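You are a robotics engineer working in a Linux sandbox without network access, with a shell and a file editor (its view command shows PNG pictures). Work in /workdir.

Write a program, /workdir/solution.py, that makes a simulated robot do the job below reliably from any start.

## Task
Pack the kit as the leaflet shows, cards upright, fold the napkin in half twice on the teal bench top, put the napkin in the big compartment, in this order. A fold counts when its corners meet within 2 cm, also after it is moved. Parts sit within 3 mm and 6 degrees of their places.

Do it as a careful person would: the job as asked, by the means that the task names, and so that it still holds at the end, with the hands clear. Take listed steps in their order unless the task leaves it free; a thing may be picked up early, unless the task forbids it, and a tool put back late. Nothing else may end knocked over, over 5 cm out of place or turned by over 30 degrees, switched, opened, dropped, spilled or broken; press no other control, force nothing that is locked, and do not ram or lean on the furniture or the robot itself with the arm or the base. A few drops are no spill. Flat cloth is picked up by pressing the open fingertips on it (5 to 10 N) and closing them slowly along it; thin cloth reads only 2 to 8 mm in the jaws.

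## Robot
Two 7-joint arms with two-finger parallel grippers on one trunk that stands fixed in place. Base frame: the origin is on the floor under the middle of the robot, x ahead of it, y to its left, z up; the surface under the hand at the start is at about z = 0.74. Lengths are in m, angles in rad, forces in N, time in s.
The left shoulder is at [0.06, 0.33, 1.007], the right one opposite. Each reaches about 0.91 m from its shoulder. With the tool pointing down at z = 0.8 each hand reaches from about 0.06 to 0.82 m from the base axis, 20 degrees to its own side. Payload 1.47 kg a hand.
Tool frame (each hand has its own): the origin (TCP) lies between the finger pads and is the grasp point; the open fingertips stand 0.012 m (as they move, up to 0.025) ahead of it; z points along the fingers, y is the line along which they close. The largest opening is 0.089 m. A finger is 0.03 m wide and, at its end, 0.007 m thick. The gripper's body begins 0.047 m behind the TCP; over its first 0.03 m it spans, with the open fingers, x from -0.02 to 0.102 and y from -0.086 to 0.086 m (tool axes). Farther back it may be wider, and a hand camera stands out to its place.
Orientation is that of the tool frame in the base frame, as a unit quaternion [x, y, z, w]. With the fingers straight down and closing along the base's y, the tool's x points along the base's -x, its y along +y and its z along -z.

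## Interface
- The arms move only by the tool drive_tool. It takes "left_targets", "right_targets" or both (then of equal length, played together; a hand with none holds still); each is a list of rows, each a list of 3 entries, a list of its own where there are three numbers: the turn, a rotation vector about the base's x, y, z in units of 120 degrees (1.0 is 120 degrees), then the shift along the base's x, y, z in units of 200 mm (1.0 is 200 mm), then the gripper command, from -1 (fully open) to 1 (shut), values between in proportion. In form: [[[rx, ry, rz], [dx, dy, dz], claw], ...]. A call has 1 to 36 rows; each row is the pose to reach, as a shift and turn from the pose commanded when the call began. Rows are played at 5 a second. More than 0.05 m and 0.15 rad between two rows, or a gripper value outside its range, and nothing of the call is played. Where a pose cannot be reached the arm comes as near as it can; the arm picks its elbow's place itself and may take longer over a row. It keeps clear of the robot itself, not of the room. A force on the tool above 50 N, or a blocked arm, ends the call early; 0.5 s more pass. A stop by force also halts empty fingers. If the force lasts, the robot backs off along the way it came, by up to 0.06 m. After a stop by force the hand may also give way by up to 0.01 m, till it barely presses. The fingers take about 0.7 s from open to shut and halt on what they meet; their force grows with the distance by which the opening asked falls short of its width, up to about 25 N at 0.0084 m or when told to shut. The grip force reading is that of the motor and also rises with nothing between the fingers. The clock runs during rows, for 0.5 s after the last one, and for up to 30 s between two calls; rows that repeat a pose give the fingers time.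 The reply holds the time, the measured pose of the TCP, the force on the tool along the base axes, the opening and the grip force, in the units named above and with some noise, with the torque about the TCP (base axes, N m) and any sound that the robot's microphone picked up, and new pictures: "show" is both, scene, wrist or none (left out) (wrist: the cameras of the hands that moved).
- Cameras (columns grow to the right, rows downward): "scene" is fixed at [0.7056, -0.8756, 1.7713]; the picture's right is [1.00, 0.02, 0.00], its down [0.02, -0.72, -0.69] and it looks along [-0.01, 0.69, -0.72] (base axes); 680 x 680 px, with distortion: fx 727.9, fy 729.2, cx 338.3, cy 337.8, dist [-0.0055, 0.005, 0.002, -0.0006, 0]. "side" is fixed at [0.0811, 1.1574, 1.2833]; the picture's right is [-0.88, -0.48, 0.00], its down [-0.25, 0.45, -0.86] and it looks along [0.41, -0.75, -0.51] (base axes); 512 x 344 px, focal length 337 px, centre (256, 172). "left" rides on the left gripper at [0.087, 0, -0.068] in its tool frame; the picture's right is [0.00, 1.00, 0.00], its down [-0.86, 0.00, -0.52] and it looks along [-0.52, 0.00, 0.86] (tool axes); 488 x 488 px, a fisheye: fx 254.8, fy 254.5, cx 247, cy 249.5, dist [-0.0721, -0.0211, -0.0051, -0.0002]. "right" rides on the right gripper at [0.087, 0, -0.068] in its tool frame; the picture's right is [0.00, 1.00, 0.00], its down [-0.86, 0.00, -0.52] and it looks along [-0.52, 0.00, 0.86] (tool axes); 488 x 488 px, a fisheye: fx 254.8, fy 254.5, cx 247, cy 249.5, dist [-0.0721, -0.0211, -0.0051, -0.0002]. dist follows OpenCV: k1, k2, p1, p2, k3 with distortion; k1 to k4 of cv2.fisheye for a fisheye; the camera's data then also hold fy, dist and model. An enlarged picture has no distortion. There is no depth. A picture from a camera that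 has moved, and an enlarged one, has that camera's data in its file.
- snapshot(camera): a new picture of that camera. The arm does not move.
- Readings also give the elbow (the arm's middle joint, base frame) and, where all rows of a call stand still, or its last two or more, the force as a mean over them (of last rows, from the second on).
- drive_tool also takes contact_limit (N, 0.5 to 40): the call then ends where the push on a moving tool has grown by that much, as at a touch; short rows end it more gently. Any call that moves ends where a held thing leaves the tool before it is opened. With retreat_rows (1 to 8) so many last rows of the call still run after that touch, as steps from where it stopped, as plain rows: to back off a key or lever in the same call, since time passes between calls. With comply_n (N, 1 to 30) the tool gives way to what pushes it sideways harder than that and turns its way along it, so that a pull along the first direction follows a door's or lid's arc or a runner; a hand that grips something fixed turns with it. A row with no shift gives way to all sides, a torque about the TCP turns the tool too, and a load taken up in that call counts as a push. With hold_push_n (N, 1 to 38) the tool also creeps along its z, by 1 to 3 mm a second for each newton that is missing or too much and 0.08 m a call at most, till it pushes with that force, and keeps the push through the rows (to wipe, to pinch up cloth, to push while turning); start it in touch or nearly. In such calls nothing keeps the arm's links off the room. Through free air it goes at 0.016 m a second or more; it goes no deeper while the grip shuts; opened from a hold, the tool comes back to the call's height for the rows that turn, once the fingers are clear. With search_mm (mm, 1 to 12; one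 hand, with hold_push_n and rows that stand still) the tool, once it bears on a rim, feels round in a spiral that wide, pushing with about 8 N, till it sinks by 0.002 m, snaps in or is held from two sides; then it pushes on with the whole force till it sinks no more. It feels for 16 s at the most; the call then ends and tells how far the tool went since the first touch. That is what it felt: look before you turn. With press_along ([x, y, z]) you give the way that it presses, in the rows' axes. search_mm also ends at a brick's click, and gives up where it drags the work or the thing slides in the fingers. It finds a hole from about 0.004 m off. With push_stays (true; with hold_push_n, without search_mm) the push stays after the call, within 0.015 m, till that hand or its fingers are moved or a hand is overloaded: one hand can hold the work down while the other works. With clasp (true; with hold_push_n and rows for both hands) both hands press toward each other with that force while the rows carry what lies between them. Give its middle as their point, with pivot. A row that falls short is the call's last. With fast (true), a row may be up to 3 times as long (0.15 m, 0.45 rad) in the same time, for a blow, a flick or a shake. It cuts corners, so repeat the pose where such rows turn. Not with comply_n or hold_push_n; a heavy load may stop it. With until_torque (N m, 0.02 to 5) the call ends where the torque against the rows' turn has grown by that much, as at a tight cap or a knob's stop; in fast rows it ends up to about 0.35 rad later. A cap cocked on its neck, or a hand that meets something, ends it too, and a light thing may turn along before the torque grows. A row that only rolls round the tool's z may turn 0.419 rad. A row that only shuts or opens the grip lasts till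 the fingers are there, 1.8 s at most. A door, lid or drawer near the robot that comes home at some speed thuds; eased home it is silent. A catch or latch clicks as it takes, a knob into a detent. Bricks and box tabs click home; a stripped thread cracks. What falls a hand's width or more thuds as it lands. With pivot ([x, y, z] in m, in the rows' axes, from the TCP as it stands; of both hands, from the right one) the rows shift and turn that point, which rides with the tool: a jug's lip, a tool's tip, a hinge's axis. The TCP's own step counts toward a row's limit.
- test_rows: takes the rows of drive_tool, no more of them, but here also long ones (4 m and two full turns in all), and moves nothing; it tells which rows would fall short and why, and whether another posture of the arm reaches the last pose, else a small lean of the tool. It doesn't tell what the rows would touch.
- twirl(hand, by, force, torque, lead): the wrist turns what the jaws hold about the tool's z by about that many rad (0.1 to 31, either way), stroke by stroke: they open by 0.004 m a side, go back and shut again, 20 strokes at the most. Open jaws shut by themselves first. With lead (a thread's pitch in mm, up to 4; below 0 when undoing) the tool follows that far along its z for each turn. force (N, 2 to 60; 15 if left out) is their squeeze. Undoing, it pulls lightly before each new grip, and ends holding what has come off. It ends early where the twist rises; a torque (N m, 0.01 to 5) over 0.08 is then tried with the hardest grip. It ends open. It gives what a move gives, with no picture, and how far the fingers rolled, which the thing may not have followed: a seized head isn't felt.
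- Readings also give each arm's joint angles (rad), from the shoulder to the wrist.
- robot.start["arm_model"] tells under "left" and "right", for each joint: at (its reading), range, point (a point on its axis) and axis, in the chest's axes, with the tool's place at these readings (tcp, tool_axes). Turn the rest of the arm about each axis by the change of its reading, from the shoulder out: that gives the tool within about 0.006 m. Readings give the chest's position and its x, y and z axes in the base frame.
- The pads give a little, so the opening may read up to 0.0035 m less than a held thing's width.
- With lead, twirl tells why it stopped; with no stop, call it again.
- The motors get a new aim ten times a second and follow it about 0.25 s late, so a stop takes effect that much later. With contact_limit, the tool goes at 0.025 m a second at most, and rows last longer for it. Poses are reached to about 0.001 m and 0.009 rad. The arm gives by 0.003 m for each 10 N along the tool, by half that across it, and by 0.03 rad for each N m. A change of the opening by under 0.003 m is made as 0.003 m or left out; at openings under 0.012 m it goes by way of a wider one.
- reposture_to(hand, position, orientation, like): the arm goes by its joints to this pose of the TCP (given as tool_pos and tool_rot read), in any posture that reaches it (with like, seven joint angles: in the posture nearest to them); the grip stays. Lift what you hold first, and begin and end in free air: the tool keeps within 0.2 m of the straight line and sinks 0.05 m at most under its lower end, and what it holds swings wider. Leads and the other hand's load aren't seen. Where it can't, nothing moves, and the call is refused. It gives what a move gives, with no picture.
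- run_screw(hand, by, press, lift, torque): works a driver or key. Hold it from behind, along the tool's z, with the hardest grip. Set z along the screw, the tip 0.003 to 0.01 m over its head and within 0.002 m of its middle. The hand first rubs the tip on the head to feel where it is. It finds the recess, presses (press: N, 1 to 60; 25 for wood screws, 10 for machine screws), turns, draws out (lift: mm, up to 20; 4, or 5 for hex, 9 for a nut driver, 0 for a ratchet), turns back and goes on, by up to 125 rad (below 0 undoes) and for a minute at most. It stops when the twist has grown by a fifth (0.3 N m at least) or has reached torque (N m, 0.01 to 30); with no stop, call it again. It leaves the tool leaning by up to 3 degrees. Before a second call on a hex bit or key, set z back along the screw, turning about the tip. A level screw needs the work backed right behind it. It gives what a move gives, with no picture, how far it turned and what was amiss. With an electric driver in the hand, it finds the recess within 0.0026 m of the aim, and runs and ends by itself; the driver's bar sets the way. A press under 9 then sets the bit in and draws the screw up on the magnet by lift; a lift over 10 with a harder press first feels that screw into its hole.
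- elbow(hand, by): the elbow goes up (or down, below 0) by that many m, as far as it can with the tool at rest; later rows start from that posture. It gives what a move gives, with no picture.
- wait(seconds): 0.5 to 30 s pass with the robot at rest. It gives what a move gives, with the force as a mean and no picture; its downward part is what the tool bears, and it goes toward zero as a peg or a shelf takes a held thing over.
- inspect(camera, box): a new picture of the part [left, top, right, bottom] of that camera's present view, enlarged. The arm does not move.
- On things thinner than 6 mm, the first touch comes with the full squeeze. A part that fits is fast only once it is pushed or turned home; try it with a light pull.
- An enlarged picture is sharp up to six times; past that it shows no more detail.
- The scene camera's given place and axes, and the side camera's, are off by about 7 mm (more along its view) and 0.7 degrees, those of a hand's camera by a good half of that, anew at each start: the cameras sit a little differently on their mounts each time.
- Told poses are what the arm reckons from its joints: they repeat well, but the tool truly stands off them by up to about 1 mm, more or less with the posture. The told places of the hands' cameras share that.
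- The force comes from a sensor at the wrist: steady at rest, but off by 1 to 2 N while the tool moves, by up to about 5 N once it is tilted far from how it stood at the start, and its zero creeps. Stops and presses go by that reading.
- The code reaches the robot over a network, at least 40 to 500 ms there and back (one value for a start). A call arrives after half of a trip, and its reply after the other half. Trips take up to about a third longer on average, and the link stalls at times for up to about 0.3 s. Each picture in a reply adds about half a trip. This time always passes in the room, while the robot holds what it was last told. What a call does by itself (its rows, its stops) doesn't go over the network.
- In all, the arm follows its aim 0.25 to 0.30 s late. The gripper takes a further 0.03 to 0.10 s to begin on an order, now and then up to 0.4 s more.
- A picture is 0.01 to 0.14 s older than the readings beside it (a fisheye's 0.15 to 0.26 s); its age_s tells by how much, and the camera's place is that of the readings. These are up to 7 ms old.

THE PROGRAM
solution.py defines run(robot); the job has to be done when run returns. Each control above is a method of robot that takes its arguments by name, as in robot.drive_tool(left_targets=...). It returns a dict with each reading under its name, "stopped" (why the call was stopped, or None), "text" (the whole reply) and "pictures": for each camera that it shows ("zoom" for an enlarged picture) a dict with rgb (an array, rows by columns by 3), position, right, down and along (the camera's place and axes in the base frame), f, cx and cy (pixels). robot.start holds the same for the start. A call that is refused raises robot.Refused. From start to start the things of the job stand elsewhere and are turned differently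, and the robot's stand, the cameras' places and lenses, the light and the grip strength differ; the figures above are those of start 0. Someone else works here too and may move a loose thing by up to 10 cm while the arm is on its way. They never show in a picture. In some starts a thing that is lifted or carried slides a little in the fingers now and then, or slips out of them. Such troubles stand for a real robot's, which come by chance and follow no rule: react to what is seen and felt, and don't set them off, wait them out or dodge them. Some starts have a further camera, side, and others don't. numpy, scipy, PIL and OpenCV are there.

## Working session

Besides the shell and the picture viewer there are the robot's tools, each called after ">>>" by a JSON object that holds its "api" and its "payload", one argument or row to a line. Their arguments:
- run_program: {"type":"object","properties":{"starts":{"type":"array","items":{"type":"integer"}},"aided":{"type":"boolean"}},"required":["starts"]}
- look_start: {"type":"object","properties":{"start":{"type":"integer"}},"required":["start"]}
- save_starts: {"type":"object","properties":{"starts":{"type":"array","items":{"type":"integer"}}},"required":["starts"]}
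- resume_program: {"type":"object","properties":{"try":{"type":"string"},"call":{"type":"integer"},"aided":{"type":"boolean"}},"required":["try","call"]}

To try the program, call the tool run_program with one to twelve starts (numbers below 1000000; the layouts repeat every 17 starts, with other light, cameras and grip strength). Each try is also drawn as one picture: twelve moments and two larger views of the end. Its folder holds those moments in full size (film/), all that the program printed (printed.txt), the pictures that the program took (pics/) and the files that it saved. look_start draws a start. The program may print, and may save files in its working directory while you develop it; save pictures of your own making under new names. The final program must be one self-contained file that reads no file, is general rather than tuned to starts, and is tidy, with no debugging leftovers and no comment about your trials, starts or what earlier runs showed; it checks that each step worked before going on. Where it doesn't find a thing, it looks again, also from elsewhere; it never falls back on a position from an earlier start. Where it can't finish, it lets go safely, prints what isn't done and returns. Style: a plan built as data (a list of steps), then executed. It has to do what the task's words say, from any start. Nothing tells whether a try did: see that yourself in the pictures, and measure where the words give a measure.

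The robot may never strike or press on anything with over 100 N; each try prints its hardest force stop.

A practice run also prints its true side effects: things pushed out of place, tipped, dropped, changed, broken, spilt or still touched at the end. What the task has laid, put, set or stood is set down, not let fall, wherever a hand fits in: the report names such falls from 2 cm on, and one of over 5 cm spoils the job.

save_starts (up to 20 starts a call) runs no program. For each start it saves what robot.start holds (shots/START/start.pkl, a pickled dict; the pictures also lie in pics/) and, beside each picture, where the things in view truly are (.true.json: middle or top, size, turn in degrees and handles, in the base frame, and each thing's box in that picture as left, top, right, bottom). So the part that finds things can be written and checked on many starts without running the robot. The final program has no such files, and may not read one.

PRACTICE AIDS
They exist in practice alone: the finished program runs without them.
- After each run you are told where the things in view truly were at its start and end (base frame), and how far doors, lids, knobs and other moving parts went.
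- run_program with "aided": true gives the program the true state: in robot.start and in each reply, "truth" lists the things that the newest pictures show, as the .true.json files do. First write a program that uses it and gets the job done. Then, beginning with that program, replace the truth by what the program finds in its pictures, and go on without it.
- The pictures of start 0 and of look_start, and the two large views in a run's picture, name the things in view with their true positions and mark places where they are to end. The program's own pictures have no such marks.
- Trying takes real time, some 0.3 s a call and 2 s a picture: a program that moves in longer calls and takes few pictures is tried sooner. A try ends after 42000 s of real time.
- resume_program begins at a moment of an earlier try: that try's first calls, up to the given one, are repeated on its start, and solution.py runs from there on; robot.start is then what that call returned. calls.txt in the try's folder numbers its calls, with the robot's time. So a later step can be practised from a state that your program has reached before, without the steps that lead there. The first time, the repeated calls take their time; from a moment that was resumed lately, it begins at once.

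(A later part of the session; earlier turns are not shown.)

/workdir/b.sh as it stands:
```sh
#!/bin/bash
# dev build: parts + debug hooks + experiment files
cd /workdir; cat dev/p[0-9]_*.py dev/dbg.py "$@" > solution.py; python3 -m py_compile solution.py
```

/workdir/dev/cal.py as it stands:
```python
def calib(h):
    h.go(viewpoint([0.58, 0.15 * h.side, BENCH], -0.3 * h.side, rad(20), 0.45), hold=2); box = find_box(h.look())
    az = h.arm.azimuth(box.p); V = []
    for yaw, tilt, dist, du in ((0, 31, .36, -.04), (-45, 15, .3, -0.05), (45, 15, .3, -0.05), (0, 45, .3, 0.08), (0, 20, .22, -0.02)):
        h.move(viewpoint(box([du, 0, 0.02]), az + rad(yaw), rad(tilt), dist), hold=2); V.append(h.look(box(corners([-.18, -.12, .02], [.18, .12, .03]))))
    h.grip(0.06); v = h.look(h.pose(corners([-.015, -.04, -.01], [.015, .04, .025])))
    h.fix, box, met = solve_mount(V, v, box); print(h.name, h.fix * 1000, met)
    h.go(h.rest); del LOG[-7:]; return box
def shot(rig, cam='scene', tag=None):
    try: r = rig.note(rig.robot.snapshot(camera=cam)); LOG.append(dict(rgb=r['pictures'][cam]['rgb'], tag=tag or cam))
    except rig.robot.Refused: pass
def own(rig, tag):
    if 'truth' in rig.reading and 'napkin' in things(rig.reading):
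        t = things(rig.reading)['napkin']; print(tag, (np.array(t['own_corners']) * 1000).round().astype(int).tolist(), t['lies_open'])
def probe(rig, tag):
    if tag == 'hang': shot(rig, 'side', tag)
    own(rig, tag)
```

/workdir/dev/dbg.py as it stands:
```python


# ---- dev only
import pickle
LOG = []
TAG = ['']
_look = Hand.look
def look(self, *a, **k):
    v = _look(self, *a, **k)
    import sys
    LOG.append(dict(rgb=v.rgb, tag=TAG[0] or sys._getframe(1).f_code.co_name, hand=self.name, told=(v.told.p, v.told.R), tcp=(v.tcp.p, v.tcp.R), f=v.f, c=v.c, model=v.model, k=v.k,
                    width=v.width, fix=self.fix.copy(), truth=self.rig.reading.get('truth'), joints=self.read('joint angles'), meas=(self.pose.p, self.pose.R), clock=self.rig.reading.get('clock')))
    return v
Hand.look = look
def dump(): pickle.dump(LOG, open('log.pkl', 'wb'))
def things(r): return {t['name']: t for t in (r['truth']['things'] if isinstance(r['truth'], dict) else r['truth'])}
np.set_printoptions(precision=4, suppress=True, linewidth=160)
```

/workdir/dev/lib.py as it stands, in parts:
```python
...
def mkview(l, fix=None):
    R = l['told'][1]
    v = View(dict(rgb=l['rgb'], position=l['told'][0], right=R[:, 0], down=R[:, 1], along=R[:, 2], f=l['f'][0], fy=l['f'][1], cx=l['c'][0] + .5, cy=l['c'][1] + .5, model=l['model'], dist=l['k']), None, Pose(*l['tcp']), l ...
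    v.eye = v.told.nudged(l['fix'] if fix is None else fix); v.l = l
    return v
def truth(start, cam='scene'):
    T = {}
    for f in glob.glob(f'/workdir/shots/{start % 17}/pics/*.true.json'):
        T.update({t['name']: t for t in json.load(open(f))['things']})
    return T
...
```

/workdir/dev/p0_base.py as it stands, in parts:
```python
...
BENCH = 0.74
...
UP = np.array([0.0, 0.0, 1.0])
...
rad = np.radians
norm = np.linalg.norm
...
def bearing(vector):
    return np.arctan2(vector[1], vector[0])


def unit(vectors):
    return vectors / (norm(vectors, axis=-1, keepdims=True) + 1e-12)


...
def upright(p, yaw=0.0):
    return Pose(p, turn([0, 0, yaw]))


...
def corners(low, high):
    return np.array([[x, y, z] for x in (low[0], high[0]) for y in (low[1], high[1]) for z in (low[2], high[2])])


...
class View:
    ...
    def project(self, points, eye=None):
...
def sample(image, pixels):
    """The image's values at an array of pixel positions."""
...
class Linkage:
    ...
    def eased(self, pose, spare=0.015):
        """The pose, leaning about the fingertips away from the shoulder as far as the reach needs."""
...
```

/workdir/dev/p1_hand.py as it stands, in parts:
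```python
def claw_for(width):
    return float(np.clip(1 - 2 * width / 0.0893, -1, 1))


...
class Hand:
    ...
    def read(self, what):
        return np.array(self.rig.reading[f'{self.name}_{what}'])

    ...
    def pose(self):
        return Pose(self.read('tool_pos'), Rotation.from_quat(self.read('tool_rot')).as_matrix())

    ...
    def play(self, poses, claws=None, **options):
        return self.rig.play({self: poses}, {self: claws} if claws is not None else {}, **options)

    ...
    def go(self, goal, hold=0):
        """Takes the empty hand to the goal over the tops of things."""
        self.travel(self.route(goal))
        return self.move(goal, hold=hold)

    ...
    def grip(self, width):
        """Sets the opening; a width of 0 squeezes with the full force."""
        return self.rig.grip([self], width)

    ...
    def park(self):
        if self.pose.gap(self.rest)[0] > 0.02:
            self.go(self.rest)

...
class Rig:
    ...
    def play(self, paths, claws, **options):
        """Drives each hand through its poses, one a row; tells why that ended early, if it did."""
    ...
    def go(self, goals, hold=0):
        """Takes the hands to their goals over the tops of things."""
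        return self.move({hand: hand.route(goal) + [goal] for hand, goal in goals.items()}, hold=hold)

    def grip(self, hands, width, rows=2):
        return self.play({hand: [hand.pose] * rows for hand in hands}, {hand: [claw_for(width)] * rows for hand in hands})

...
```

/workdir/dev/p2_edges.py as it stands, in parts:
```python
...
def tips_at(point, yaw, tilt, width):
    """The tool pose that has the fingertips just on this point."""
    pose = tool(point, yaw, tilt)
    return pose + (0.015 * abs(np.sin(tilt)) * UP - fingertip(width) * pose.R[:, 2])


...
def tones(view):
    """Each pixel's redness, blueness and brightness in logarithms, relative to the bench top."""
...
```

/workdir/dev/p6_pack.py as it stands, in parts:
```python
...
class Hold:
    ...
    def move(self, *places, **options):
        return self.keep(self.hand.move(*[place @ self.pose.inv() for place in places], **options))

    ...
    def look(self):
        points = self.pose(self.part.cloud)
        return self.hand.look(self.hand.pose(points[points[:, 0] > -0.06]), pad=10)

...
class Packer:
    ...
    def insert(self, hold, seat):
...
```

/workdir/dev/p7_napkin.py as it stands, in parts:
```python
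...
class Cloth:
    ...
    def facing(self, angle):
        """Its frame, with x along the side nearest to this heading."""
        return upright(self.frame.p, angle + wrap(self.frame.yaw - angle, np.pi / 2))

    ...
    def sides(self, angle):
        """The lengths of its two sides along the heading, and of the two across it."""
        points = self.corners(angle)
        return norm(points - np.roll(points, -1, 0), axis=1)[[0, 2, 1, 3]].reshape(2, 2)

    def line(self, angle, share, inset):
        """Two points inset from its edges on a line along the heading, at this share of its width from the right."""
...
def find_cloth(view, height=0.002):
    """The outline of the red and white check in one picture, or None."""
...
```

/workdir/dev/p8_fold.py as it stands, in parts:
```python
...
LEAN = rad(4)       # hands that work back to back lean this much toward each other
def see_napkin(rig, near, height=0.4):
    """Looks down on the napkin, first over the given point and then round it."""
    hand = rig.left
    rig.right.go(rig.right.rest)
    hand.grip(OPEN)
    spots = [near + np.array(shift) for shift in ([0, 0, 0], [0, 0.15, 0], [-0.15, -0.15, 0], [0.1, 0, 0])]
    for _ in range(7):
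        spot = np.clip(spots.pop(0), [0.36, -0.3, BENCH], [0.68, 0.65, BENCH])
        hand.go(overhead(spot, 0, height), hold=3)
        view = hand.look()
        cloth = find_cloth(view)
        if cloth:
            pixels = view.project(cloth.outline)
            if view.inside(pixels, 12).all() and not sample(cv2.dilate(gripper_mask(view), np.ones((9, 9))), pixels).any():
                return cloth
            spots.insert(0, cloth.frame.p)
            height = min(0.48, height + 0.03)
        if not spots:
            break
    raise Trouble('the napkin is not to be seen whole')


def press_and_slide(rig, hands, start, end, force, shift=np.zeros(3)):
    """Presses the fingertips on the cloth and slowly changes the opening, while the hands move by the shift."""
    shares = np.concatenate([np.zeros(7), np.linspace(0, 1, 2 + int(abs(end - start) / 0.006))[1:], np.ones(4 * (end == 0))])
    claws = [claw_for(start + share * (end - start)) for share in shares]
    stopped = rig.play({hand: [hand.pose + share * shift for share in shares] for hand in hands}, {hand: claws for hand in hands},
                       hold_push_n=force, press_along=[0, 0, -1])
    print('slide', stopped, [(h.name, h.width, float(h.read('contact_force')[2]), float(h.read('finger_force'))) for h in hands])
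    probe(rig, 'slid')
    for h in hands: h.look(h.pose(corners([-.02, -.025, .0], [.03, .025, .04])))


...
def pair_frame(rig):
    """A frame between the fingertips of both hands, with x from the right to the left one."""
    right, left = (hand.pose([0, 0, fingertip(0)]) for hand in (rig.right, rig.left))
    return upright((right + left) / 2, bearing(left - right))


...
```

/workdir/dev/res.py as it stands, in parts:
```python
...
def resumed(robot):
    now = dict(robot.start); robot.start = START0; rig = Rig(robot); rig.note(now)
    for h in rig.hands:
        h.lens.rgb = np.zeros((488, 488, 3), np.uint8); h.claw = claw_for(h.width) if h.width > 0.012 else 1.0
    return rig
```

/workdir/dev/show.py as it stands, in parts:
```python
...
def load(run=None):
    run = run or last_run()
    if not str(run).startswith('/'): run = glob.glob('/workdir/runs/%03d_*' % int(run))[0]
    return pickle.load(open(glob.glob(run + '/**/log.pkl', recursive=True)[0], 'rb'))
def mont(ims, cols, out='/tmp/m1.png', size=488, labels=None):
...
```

```bash
cd /workdir && for r in 025 028 030; do echo == $r; cut -c1-150 runs/${r}_start0/printed.txt | grep -v -E "^(taut|hang None|\[\()" | head -24; done; python3 - <<'E'
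import sys; sys.path.insert(0,'dev')
from lib import *
L=load('/workdir/runs/028_start0'); print([(i,l['tag']) for i,l in enumerate(L)])
E
```

```text
== 025
slide None [('right', 0.0027, 9.7, 25.1), ('left', 0.0027, 11.7, 25.0)]
slid [[537, 436, 742], [286, 353, 741], [281, 350, 741], [538, 432, 741]] 0.43
hang [[534, 433, 792], [517, 428, 794], [525, 416, 778], [529, 430, 789]] 0.06
lay None
laid [[455, 408, 744], [440, 408, 741], [462, 399, 741], [455, 403, 743]] 0.23
fold_second [[452, 415, 744], [437, 414, 741], [460, 408, 741], [453, 411, 743]] 0.26
[158. 161. 158. 156.] 137.2
slide None [('right', 0.0053, 10.6, 16.3), ('left', 0.0073, 7.6, 5.6)]
slid [[423, 413, 744], [415, 412, 741], [438, 406, 741], [427, 410, 743]] 0.19
hang [[714, 150, 852], [701, 149, 847], [695, 137, 836], [704, 148, 852]] 0.05
lay None
laid [[668, 153, 750], [666, 150, 747], [679, 141, 747], [667, 150, 749]] 0.18
slide None [('left', 0.056, -0.1, 0.0), ('right', 0.056, 3.2, 1.0)]
slid [[666, 154, 750], [663, 152, 747], [677, 143, 747], [665, 151, 749]] 0.21
stow_napkin [[665, 152, 750], [662, 151, 747], [676, 141, 747], [664, 150, 749]] 0.2
end [[665, 152, 750], [662, 151, 747], [676, 141, 747], [664, 150, 749]] 0.2
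== 028
left [-0.0779  0.909  -4.7328  4.2149 -2.7039  0.0529] 0.9624639076034649
slide None [('left', 0.002, 7.0, 24.9)]
slid [[416, 480, 741], [525, 214, 741], [819, 317, 741], [699, 609, 741]] 0.91
draw_napkin_near [[287, 511, 741], [321, 203, 741], [627, 235, 741], [587, 545, 741]] 0.92
[306. 300. 308. 305.] 60.9
slide None [('right', 0.002, 8.2, 24.7), ('left', 0.002, 7.0, 23.6)]
slid [[300, 517, 741], [337, 201, 741], [617, 230, 741], [579, 547, 741]] 0.88
hang [[507, 514, 773], [229, 363, 769], [224, 359, 770], [505, 507, 770]] 0.09
laid [[535, 466, 742], [259, 309, 741], [255, 301, 741], [530, 462, 741]] 0.49
fold_first [[533, 463, 742], [257, 309, 741], [254, 300, 741], [529, 460, 741]] 0.52
[320. 321. 157. 149.] 110.9
slide None [('right', 0.0027, 9.8, 24.9), ('left', 0.0105, 10.9, 24.9)]
slid [[521, 447, 742], [281, 316, 741], [276, 306, 741], [517, 445, 741]] 0.44
slide None [('left', 0.0067, 9.9, 5.2)]
slid [[509, 449, 742], [285, 327, 741], [278, 313, 741], [516, 446, 741]] 0.43
hang [[531, 438, 800], [521, 428, 794], [525, 414, 779], [530, 422, 785]] 0.06
Traceback (most recent call last):
  File "solution.py", line 925, in run
    cloth = step(rig, box, cloth); own(rig, step.__name__)
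  File "solution.py", line 871, in fold_second
== 030
start [[533, 463, 742], [257, 309, 741], [254, 300, 741], [529, 460, 741]] 0.52
slide None [('right', 0.0092, 10.4, 24.7), ('left', 0.0065, 9.9, 3.6)]
pinched [[514, 453, 742], [280, 323, 741], [273, 310, 741], [514, 451, 741]] 0.45
0.11969899748953629 [np.float64(3.9), np.float64(4.2)]
hang len [130. 130. 146. 145.] across [94. 84. 74. 82.] F 0.0
L up6 len [126. 124. 142. 140.] across [97. 89. 79. 85.] F -0.0
L dn6 len [134. 133. 148. 148.] across [87. 77. 70. 77.] F 0.0
apart3 len [131. 130. 147. 145.] across [93. 85. 76. 82.] F 0.9
apart6 len [131. 129. 146. 144.] across [90. 85. 77. 83.] F 2.9
R-6 len [132. 129. 145. 144.] across [86. 85. 77. 82.] F 0.1
L+6 len [130. 126. 143. 143.] across [84. 81. 72. 73.] F -0.0
both len [131. 126. 143. 143.] across [82. 81. 72. 74.] F 0.0
base len [130. 130. 146. 145.] across [94. 84. 76. 82.] F -0.0
[(0, 'see_napkin'), (1, 'press_and_slide'), (2, 'see_napkin'), (3, 'press_and_slide'), (4, 'press_and_slide'), (5, 'hang'), (6, 'hang_and_lay'), (7, 'see_napkin'), (8, 'press_and_slide'), (9, 'press_and_slide'), (10, 'press_and_slide'), (11, 'hang'), (12, 'hang_and_lay')]
```

```bash
cd /workdir && python3 - <<'E'
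import sys; sys.path.insert(0,'dev')
from lib import *
L=load('/workdir/runs/028_start0')
def rect(v,c,yaw,w,h,cell=0.0005,z=0.002):
    xs=np.arange(-w/2,w/2,cell); ys=np.arange(h/2,-h/2,-cell)
    g=np.stack([*np.meshgrid(xs,ys),np.full((len(ys),len(xs)),z)],-1)
    return sample(v.rgb,v.project(upright([*c[:2],BENCH],yaw)(g)))
v=mkview(L[7]); c=find_cloth(v); f=c.facing(rad(30))
a=rect(v,f.p,f.yaw,0.38,0.22)
v=mkview(L[2]); c=find_cloth(v); f=c.facing(0)
b=rect(v,f.p,f.yaw,0.38,0.38)
mont([a,b],2,size=760)
E
```

```text
(no output)
```

View /tmp/m1.png

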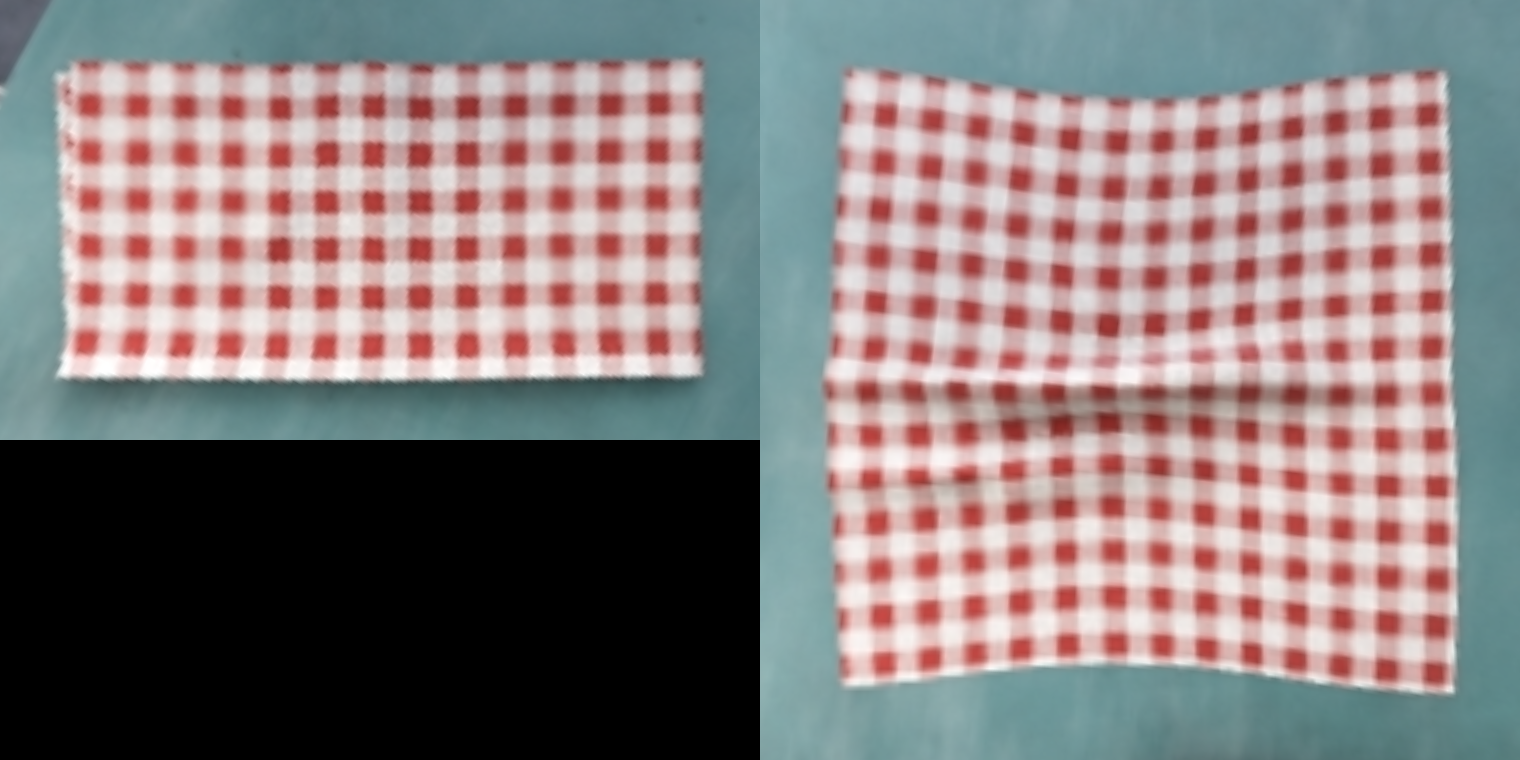

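```bash
cd /workdir && cat > dev/nx.py <<'E'
def say(*a): print(*a)
def C(rig): return np.array(things(rig.reading)['napkin']['own_corners'])
def rel(rig, tag, along, across=None):
    """corner offsets from c0 in (along, across); order c0 c1 c2 c3"""
    c = C(rig); across = np.cross(UP, along) if across is None else across
    d = c - c[0]; pairs = [norm(c[i] - c[j]) for i in range(4) for j in range(i)]
    print(f'{tag:8s} along', (d @ along * 1000).round(), 'across', (d @ across * 1000).round(), 'max', round(max(pairs) * 1000), things(rig.reading)['napkin']['lies_open'], round(rig.reading['clock']))
def strip_state(rig, tag):
    c = C(rig); a = unit((c[0] + c[3] - c[1] - c[2]) * [1, 1, 0]); b = np.cross(UP, a)
    offs = [c[3] - c[0], c[2] - c[1]]
    print(f'{tag:8s} lower-top (along, across): A', (np.array([offs[0] @ a, offs[0] @ b]) * 1000).round(1), 'B', (np.array([offs[1] @ a, offs[1] @ b]) * 1000).round(1), 'len', round(norm(c[0] - c[1]) * 1000), round(norm(c[3] - c[2]) * 1000))
    return a, b, offs
def probe(rig, tag):
    if tag == 'hang':
        shot(rig, 'side', tag); f = pair_frame(rig); rel(rig, tag, -UP, f.R[:, 0])
def drag(rig, points, shifts, yaw, force):
    hands = list(points)
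    poses = {h: h.arm.eased(tips_at(points[h] + 0.005 * UP, yaw, LEAN * (h is rig.right), 0.02)) for h in hands}
    rig.grip(hands, 0.02)
    rig.go({h: p + 0.04 * UP for h, p in poses.items()})
    rig.move({h: [p] for h, p in poses.items()}, pace=0.02)
    shares = np.concatenate([np.zeros(6), np.linspace(0, 1, 8)[1:], [1, 1]])
    print('drag', rig.play({h: [poses[h] + s * shifts[h] for s in shares] for h in hands}, {}, hold_push_n=force, press_along=[0, 0, -1]), [h.read('contact_force').round(1) for h in hands])
    rig.move({h: [h.pose + 0.01 * UP, h.arm.eased(h.pose + 0.05 * UP)] for h in hands}, pace=0.02)
E
cat > dev/e9.py <<'E'
def run(robot):
    rig = resumed(robot); L, R = rig.left, rig.right; L.fix = np.array([-0.0582, 0.8308, -4.7095, 3.5468, -2.5983, 0.7815]) / 1000
    try:
        cloth = find_cloth(L.look())
        for k in range(2):
            a, b, offs = strip_state(rig, 'before')
            B, A = cloth.line(rad(30), 0.25, 0.05)
            want = [o - 0.012 * b for o in offs]; want = [w * [1, 1, 0] for w in want]
            mean = (want[0] + want[1]) @ a / 2
            shifts = {L: (want[0] @ b) * b + mean * a, R: (want[1] @ b) * b + mean * a}
            drag(rig, {L: A, R: B}, shifts, bearing(A - B), 2.5)
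            cloth = see_napkin(rig, cloth.frame.p, 0.33); strip_state(rig, 'after'); print((cloth.sides(rad(30)) * 1000).round().ravel())
            L.look(cloth.outline)
    finally: dump()
E
python3 - <<'E'
s=open('/workdir/dev/p8_fold.py').read()
s=s.replace("""    print('slide', stopped, [(h.name, h.width, float(h.read('contact_force')[2]), float(h.read('finger_force'))) for h in hands])
    probe(rig, 'slid')
    for h in hands: h.look(h.pose(corners([-.02, -.025, .0], [.03, .025, .04])))
""","""    print('slide', stopped, [(h.name, h.width, float(h.read('finger_force'))) for h in hands])
    for h in hands: h.look(h.pose(corners([-.02, -.025, .0], [.03, .025, .04])))
""").replace("rig.right.go(rig.right.rest)","rig.right.park()")
open('/workdir/dev/p8_fold.py','w').write(s)
E
./b.sh dev/cal.py dev/res.py dev/nx.py dev/e9.py
```

```text
(no output)
```

>>> {"api": "resume_program", "payload": {
  "try": "028_start0",
  "call": 55,
  "aided": true
}}

```text
start 0: the program ran to its end; ended at 177 s after 37 calls; force stops 0; side effects: none; picture: runs/039_start0/film.png
truly, at the start (base frame, m): gift box middle [0.646, 0.064, 0.758], turned -89.0 degrees; dill seed jar middle [0.852, -0.324, 0.773], turned 113.0 degrees; mustard seed jar middle [0.646, -0.213, 0.773], turned -30.0 degrees; chilli flake jar middle [0.744, -0.319, 0.773], turned -59.0 degrees; peppercorn jar middle [0.513, -0.295, 0.773], turned 111.0 degrees; garlic bulb middle [0.748, -0.182, 0.766], turned 120.0 degrees; salt pot middle [0.579, -0.267, 0.769], turned -10.0 degrees; vinegar bottle middle [0.74, -0.253, 0.793], turned 151.0 degrees; wooden tamper middle [0.379, -0.115, 0.785], turned -33.0 degrees; box divider middle [0.63, -0.123, 0.767], turned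 0.0 degrees; gift card middle [0.8, -0.122, 0.773], turned 0.0 degrees; kit price ticket middle [0.899, -0.119, 0.769], turned -76.0 degrees; napkin middle [0.617, 0.405, 0.742], its own corners [[0.417, 0.49, 0.741], [0.532, 0.207, 0.741], [0.819, 0.317, 0.741], [0.699, 0.609, 0.741]], 93% lying open; teal bench top top [0.663, 0.19, 0.74], turned -90.0 degrees; big compartment top [0.59, 0.063, 0.746], turned -89.0 degrees; cup tread middle [0.538, -0.71, 0.746], turned -90.0 degrees
truly, at the end (base frame, m): gift box middle [0.646, 0.064, 0.758], turned -89.0 degrees; dill seed jar middle [0.852, -0.324, 0.773], turned 113.0 degrees; mustard seed jar middle [0.646, -0.213, 0.773], turned -30.0 degrees; chilli flake jar middle [0.744, -0.319, 0.773], turned -59.0 degrees; peppercorn jar middle [0.513, -0.295, 0.773], turned 111.0 degrees; garlic bulb middle [0.748, -0.182, 0.766], turned 120.0 degrees; salt pot middle [0.579, -0.267, 0.769], turned -10.0 degrees; vinegar bottle middle [0.74, -0.253, 0.793], turned 151.0 degrees; wooden tamper middle [0.379, -0.115, 0.785], turned -33.0 degrees; box divider middle [0.63, -0.123, 0.767], turned 0.0 degrees; gift card middle [0.8, -0.122, 0.773], turned 0.0 degrees; kit price ticket middle [0.899, -0.119, 0.769], turned -76.0 degrees; napkin middle [0.435, 0.284, 0.741], its own corners [[0.531, 0.435, 0.742], [0.261, 0.27, 0.741], [0.258, 0.262, 0.741], [0.527, 0.432, 0.741]], 52% lying open; teal bench top top [0.663, 0.19, 0.74], turned -90.0 degrees; big compartment top [0.59, 0.063, 0.746], turned -89.0 degrees; cup tread middle [0.538, -0.71, 0.746], turned -90.0 degrees
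before   lower-top (along, across): A [-5.  -0.6] B [-7.1 -6.3] len 316 318
drag None [array([-0.3,  1.2,  2.7]), array([-0.2,  1.4,  2.3])]
after    lower-top (along, across): A [-5.8 -0. ] B [-6.6 -5.4] len 318 318
[317. 318. 156. 155.]
before   lower-top (along, across): A [-5.8 -0. ] B [-6.6 -5.4] len 318 318
drag None [array([-0.7,  1. ,  2.8]), array([-0.3,  0.5,  3.5])]
after    lower-top (along, across): A [-5.  -0.4] B [-6.8 -5.2] len 316 318
[318. 318. 154. 156.]
```

```bash
cd /workdir && cat >> dev/nx.py <<'E'
def inch(rig, points, shifts, yaw, force, way, opening=0.046):
    hands = list(points)
    poses = {h: h.arm.eased(tips_at(points[h] + 0.005 * UP, yaw, LEAN * (h is rig.right), opening)) for h in hands}
    rig.grip(hands, opening)
    rig.go({h: p + 0.04 * UP for h, p in poses.items()})
    rig.move({h: [p] for h, p in poses.items()}, pace=0.02)
    s = np.concatenate([np.zeros(7), np.linspace(0, 1, 5)[1:], [1, 1], np.linspace(1, 2, 5)[1:], [2, 2]])
    lag = np.concatenate([s[1:], [2]])
    print('inch', rig.play({h: [poses[h] + k * shifts[h] / 2 * way for k in s] for h in hands}, {h: [claw_for(opening - abs(shifts[h]) * (1 - abs(k - 1))) for k in s] for h in hands},
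                           hold_push_n=force, press_along=[0, 0, -1]), [h.read('contact_force').round(1) for h in hands])
    rig.move({h: [h.pose + 0.01 * UP, h.arm.eased(h.pose + 0.05 * UP)] for h in hands}, pace=0.02)
def rectify(v, f, w, h, cell=0.0005, z=0.002):
    xs = np.arange(-w / 2, w / 2, cell); ys = np.arange(h / 2, -h / 2, -cell)
    return sample(v.rgb, v.project(f(np.stack([*np.meshgrid(xs, ys), np.full((len(ys), len(xs)), z)], -1))))
def snap(rig, cloth, angle, w=0.38, h=0.22):
    LOG.append(dict(rgb=rectify(rig.left.look(cloth.outline), cloth.facing(angle), w, h), tag='rect'))
E
cat > dev/e9.py <<'E'
def run(robot):
    rig = resumed(robot); L, R = rig.left, rig.right; L.fix = np.array([-0.0582, 0.8308, -4.7095, 3.5468, -2.5983, 0.7815]) / 1000
    try:
        cloth = find_cloth(L.look())
        for k in range(2):
            a, b, offs = strip_state(rig, 'before')
            B, A = cloth.line(rad(30), 0.36, 0.05)
            inch(rig, {L: (A + B) / 2}, {L: 0.012}, bearing(A - B), 6.5, -b)
            cloth = see_napkin(rig, cloth.frame.p, 0.33); strip_state(rig, 'after'); print((cloth.sides(rad(30)) * 1000).round().ravel())
            snap(rig, cloth, rad(30))
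    finally: dump()
E
./b.sh dev/cal.py dev/res.py dev/nx.py dev/e9.py
cat > dev/rc.py <<'E'
import sys; sys.path.insert(0,'/workdir/dev')
from show import *
L=load(sys.argv[1] if len(sys.argv)>1 and sys.argv[1]!='-' else None); tags=(sys.argv[2] if len(sys.argv)>2 else 'rect').split(',')
ims=[l['rgb'] for l in L if l['tag'] in tags]; H=int(sys.argv[3]) if len(sys.argv)>3 else 400
ims=[cv2.resize(i,(int(i.shape[1]*H/i.shape[0]),H),interpolation=cv2.INTER_AREA) for i in ims]
rows=[[]]
for i in ims:
    if sum(j.shape[1] for j in rows[-1])+i.shape[1]>1600: rows.append([])
    rows[-1].append(i)
rows=[np.hstack(r) for r in rows]; W=max(r.shape[1] for r in rows)
cv2.imwrite('/tmp/m1.png',np.vstack([np.pad(r,((0,0),(0,W-r.shape[1]),(0,0))) for r in rows])[...,::-1])
E
```

```text
(no output)
```

>>> {"api": "resume_program", "payload": {
  "try": "028_start0",
  "call": 55,
  "aided": true
}}

```text
start 0: the program ran to its end; ended at 157 s after 29 calls; force stops 0; side effects: none; picture: runs/040_start0/film.png
truly, at the start (base frame, m): gift box middle [0.646, 0.064, 0.758], turned -89.0 degrees; dill seed jar middle [0.852, -0.324, 0.773], turned 113.0 degrees; mustard seed jar middle [0.646, -0.213, 0.773], turned -30.0 degrees; chilli flake jar middle [0.744, -0.319, 0.773], turned -59.0 degrees; peppercorn jar middle [0.513, -0.295, 0.773], turned 111.0 degrees; garlic bulb middle [0.748, -0.182, 0.766], turned 120.0 degrees; salt pot middle [0.579, -0.267, 0.769], turned -10.0 degrees; vinegar bottle middle [0.74, -0.253, 0.793], turned 151.0 degrees; wooden tamper middle [0.379, -0.115, 0.785], turned -33.0 degrees; box divider middle [0.63, -0.123, 0.767], turned 0.0 degrees; gift card middle [0.8, -0.122, 0.773], turned 0.0 degrees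; kit price ticket middle [0.899, -0.119, 0.769], turned -76.0 degrees; napkin middle [0.617, 0.405, 0.742], its own corners [[0.417, 0.49, 0.741], [0.532, 0.207, 0.741], [0.819, 0.317, 0.741], [0.699, 0.609, 0.741]], 93% lying open; teal bench top top [0.663, 0.19, 0.74], turned -90.0 degrees; big compartment top [0.59, 0.063, 0.746], turned -89.0 degrees; cup tread middle [0.538, -0.71, 0.746], turned -90.0 degrees
truly, at the end (base frame, m): gift box middle [0.646, 0.064, 0.758], turned -89.0 degrees; dill seed jar middle [0.852, -0.324, 0.773], turned 113.0 degrees; mustard seed jar middle [0.646, -0.213, 0.773], turned -30.0 degrees; chilli flake jar middle [0.744, -0.319, 0.773], turned -59.0 degrees; peppercorn jar middle [0.513, -0.295, 0.773], turned 111.0 degrees; garlic bulb middle [0.748, -0.182, 0.766], turned 120.0 degrees; salt pot middle [0.579, -0.267, 0.769], turned -10.0 degrees; vinegar bottle middle [0.74, -0.253, 0.793], turned 151.0 degrees; wooden tamper middle [0.379, -0.115, 0.785], turned -33.0 degrees; box divider middle [0.63, -0.123, 0.767], turned 0.0 degrees; gift card middle [0.8, -0.122, 0.773], turned 0.0 degrees; kit price ticket middle [0.899, -0.119, 0.769], turned -76.0 degrees; napkin middle [0.443, 0.299, 0.741], its own corners [[0.538, 0.447, 0.742], [0.272, 0.294, 0.741], [0.268, 0.287, 0.741], [0.533, 0.444, 0.741]], 51% lying open; teal bench top top [0.663, 0.19, 0.74], turned -90.0 degrees; big compartment top [0.59, 0.063, 0.746], turned -89.0 degrees; cup tread middle [0.538, -0.71, 0.746], turned -90.0 degrees
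before   lower-top (along, across): A [-5.  -0.6] B [-7.1 -6.3] len 316 318
inch None [array([-2.4,  1. ,  8. ])]
after    lower-top (along, across): A [-5.8 -0.1] B [-7.5 -4.9] len 308 309
[320. 313. 155. 153.]
before   lower-top (along, across): A [-5.8 -0.1] B [-7.5 -4.9] len 308 309
inch None [array([-1.6,  0.9,  7.8])]
after    lower-top (along, across): A [-5.8 -0.1] B [-7. -4.] len 307 308
[317. 312. 156. 153.]
```

```bash
cd /workdir && python3 dev/rc.py
```

```text
(no output)
```

View /tmp/m1.png

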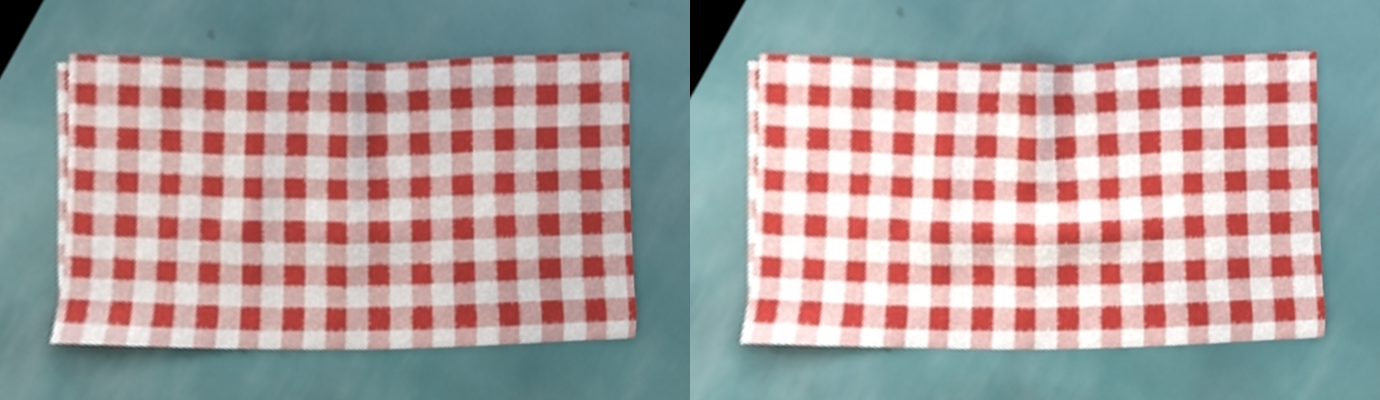

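```bash
cd /workdir
cat > /tmp/t3.py <<'E'
import sys; sys.path.insert(0,'dev')
from lib import *
from scipy.ndimage import gaussian_filter1d as g1
for s in range(17):
    T=truth(s); b=T['gift box']['centre']; n=T['napkin']; c=np.array(n['own_corners'])
    print(s, 'box',np.round(b[:2],2),'bench',np.round(T['teal bench top'].get('top',T['teal bench top'].get('centre'))[:2],2),'nap',np.round(n['centre'][:2],2), round(np.degrees(bearing(c[3]-c[0]))), (norm(c-np.roll(c,-1,0),axis=1)*1000).round(), 'leaf', np.round(T['pickling kit leaflet']['centre'][:2],2) if 'pickling kit leaflet' in T else None)
fx=pickle.load(open('dev/fix006.pkl','rb'))
print(type(fx), list(fx.keys())[:4] if isinstance(fx,dict) else len(fx))
L=load('/workdir/runs/006_start1'); print([(i,l['tag'],l.get('hand')) for i,l in enumerate(L) if 'nap' in l['tag']])
E
python3 /tmp/t3.py
```

```text
0 box [0.65 0.06] bench [0.66 0.19] nap [0.62 0.4 ] 23 [305. 307. 316. 306.] leaf None
1 box [ 0.61 -0.  ] bench [0.61 0.14] nap [0.61 0.38] 20 [306. 308. 315. 308.] leaf None
2 box [0.57 0.05] bench [0.61 0.19] nap [0.59 0.45] 20 [305. 308. 315. 306.] leaf None
3 box [ 0.51 -0.08] bench [0.61 0.04] nap [0.64 0.26] 5 [306. 307. 315. 307.] leaf None
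4 box [ 0.63 -0.16] bench [ 0.61 -0.01] nap [0.56 0.2 ] 2 [306. 307. 315. 307.] leaf None
5 box [ 0.57 -0.04] bench [0.61 0.09] nap [0.61 0.34] 11 [305. 308. 314. 307.] leaf None
6 box [ 0.58 -0.06] bench [0.61 0.09] nap [0.63 0.34] 9 [306. 307. 316. 307.] leaf None
7 box [ 0.62 -0.04] bench [0.61 0.09] nap [0.63 0.31] 8 [305. 308. 316. 307.] leaf None
8 box [ 0.64 -0.07] bench [0.61 0.04] nap [0.59 0.27] 3 [306. 307. 314. 307.] leaf None
9 box [ 0.63 -0.05] bench [0.61 0.09] nap [0.58 0.3 ] 6 [307. 307. 316. 307.] leaf None
10 box [ 0.58 -0.03] bench [0.61 0.09] nap [0.6  0.29] -6 [307. 306. 315. 307.] leaf None
11 box [ 0.58 -0.14] bench [ 0.61 -0.01] nap [0.59 0.24] 1 [306. 307. 315. 306.] leaf None
12 box [ 0.63 -0.05] bench [0.61 0.09] nap [0.64 0.34] 13 [307. 308. 315. 307.] leaf None
13 box [ 0.54 -0.04] bench [0.61 0.09] nap [0.55 0.28] 14 [306. 308. 314. 307.] leaf None
14 box [ 0.6  -0.06] bench [0.61 0.09] nap [0.64 0.31] 9 [307. 308. 315. 307.] leaf None
15 box [ 0.62 -0.06] bench [0.61 0.09] nap [0.56 0.3 ] 12 [307. 307. 315. 307.] leaf None
16 box [ 0.62 -0.13] bench [ 0.61 -0.01] nap [0.62 0.22] 6 [306. 307. 315. 306.] leaf None
<class 'dict'> [(0, 'right'), (0, 'left'), (1, 'right'), (1, 'left')]
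[(17, 'napkin', 'left')]
```

```bash
cd /workdir && cat > /tmp/t3.py <<'E'
import sys; sys.path.insert(0,'dev')
from lib import *
from scipy.ndimage import gaussian_filter1d as g1
fx=pickle.load(open('dev/fix006.pkl','rb'))
def middle(view,a,b,inward):
    n=int(norm(b-a)/0.001); t=np.linspace(0,1,n)[:,None,None]
    band=a+t*(b-a)+np.linspace(0.022,0.046,13)[:,None]*inward+0.001*UP
    red=sample(tones(view)[...,0],view.project(band)).mean(1)
    red=red-g1(red,12); k=np.arange(n)
    z=g1((red*np.exp(-2j*np.pi*k/23.3)).real,9,mode='constant')+1j*g1((red*np.exp(-2j*np.pi*k/23.3)).imag,9,mode='constant')
    ph=np.unwrap(np.angle(z))+2*np.pi*k/23.3
    ends=[np.polyval(np.polyfit(k[s],ph[s],1),e) for s,e in ((slice(15,55),0),(slice(-55,-15),n-1))]
    return np.interp(np.mean(ends),ph,k)-(n-1)/2,(ends[1]-ends[0])/2/np.pi,n
ims=[]
for s in range(9):
    L=load('/workdir/runs/006_start%d'%s); l=[l for l in L if l['tag']=='napkin'][0]; v=mkview(l,fx[(s,'left')]); c=find_cloth(v)
    if c is None: continue
    P=c.corners(0); f=c.facing(0)
    print(s,np.round(middle(v,P[0],P[1],f.R[:,1]),1),np.round(middle(v,P[3],P[2],-f.R[:,1]),1),np.round(middle(v,P[0],P[3],f.R[:,0]),1),np.round(middle(v,P[1],P[2],-f.R[:,0]),1))
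    xs=np.arange(-.19,.19,.0006)
    if s in (1,4,7): ims.append(sample(v.rgb,v.project(f(np.stack([*np.meshgrid(xs,-xs),np.full((len(xs),len(xs)),0.001)],-1)))))
mont(ims,3,size=500)
E
python3 /tmp/t3.py
```

```text
0 [  0.8  13.1 304. ] [  2.2  13.2 304. ] [ -2.3  13.4 302. ] [ -0.2  13.4 311. ]
1 [  0.8  12.6 291. ] [  2.3  13.1 304. ] [ -2.   13.5 303. ] [ -0.1  13.4 311. ]
2 [  0.6  13.2 305. ] [  2.3  13.2 305. ] [ -1.6  13.1 295. ] [ -0.1  13.4 312. ]
3 [  0.4  12.3 284. ] [  2.2  13.2 305. ] [ -3.   13.6 304. ] [ -0.2  13.4 312. ]
4 [  1.1  13.2 306. ] [  2.5  13.1 303. ] [ -3.   12.8 285. ] [ -0.1  13.5 313. ]
5 [  0.8  13.1 304. ] [  2.5  13.2 308. ] [  1.2  12.3 274. ] [ -0.2  13.4 311. ]
6 [  0.7  13.2 305. ] [  2.4  13.2 312. ] [  2.1  11.5 256. ] [ -0.2  13.5 313. ]
7 [  0.9  13.1 305. ] [  2.3  13.2 306. ] [ -2.8  12.8 288. ] [ -0.3  13.5 314. ]
8 [  1.   13.2 310. ] [  2.3  13.2 304. ] [ -3.1  11.7 264. ] [ -0.3  13.4 312. ]
```

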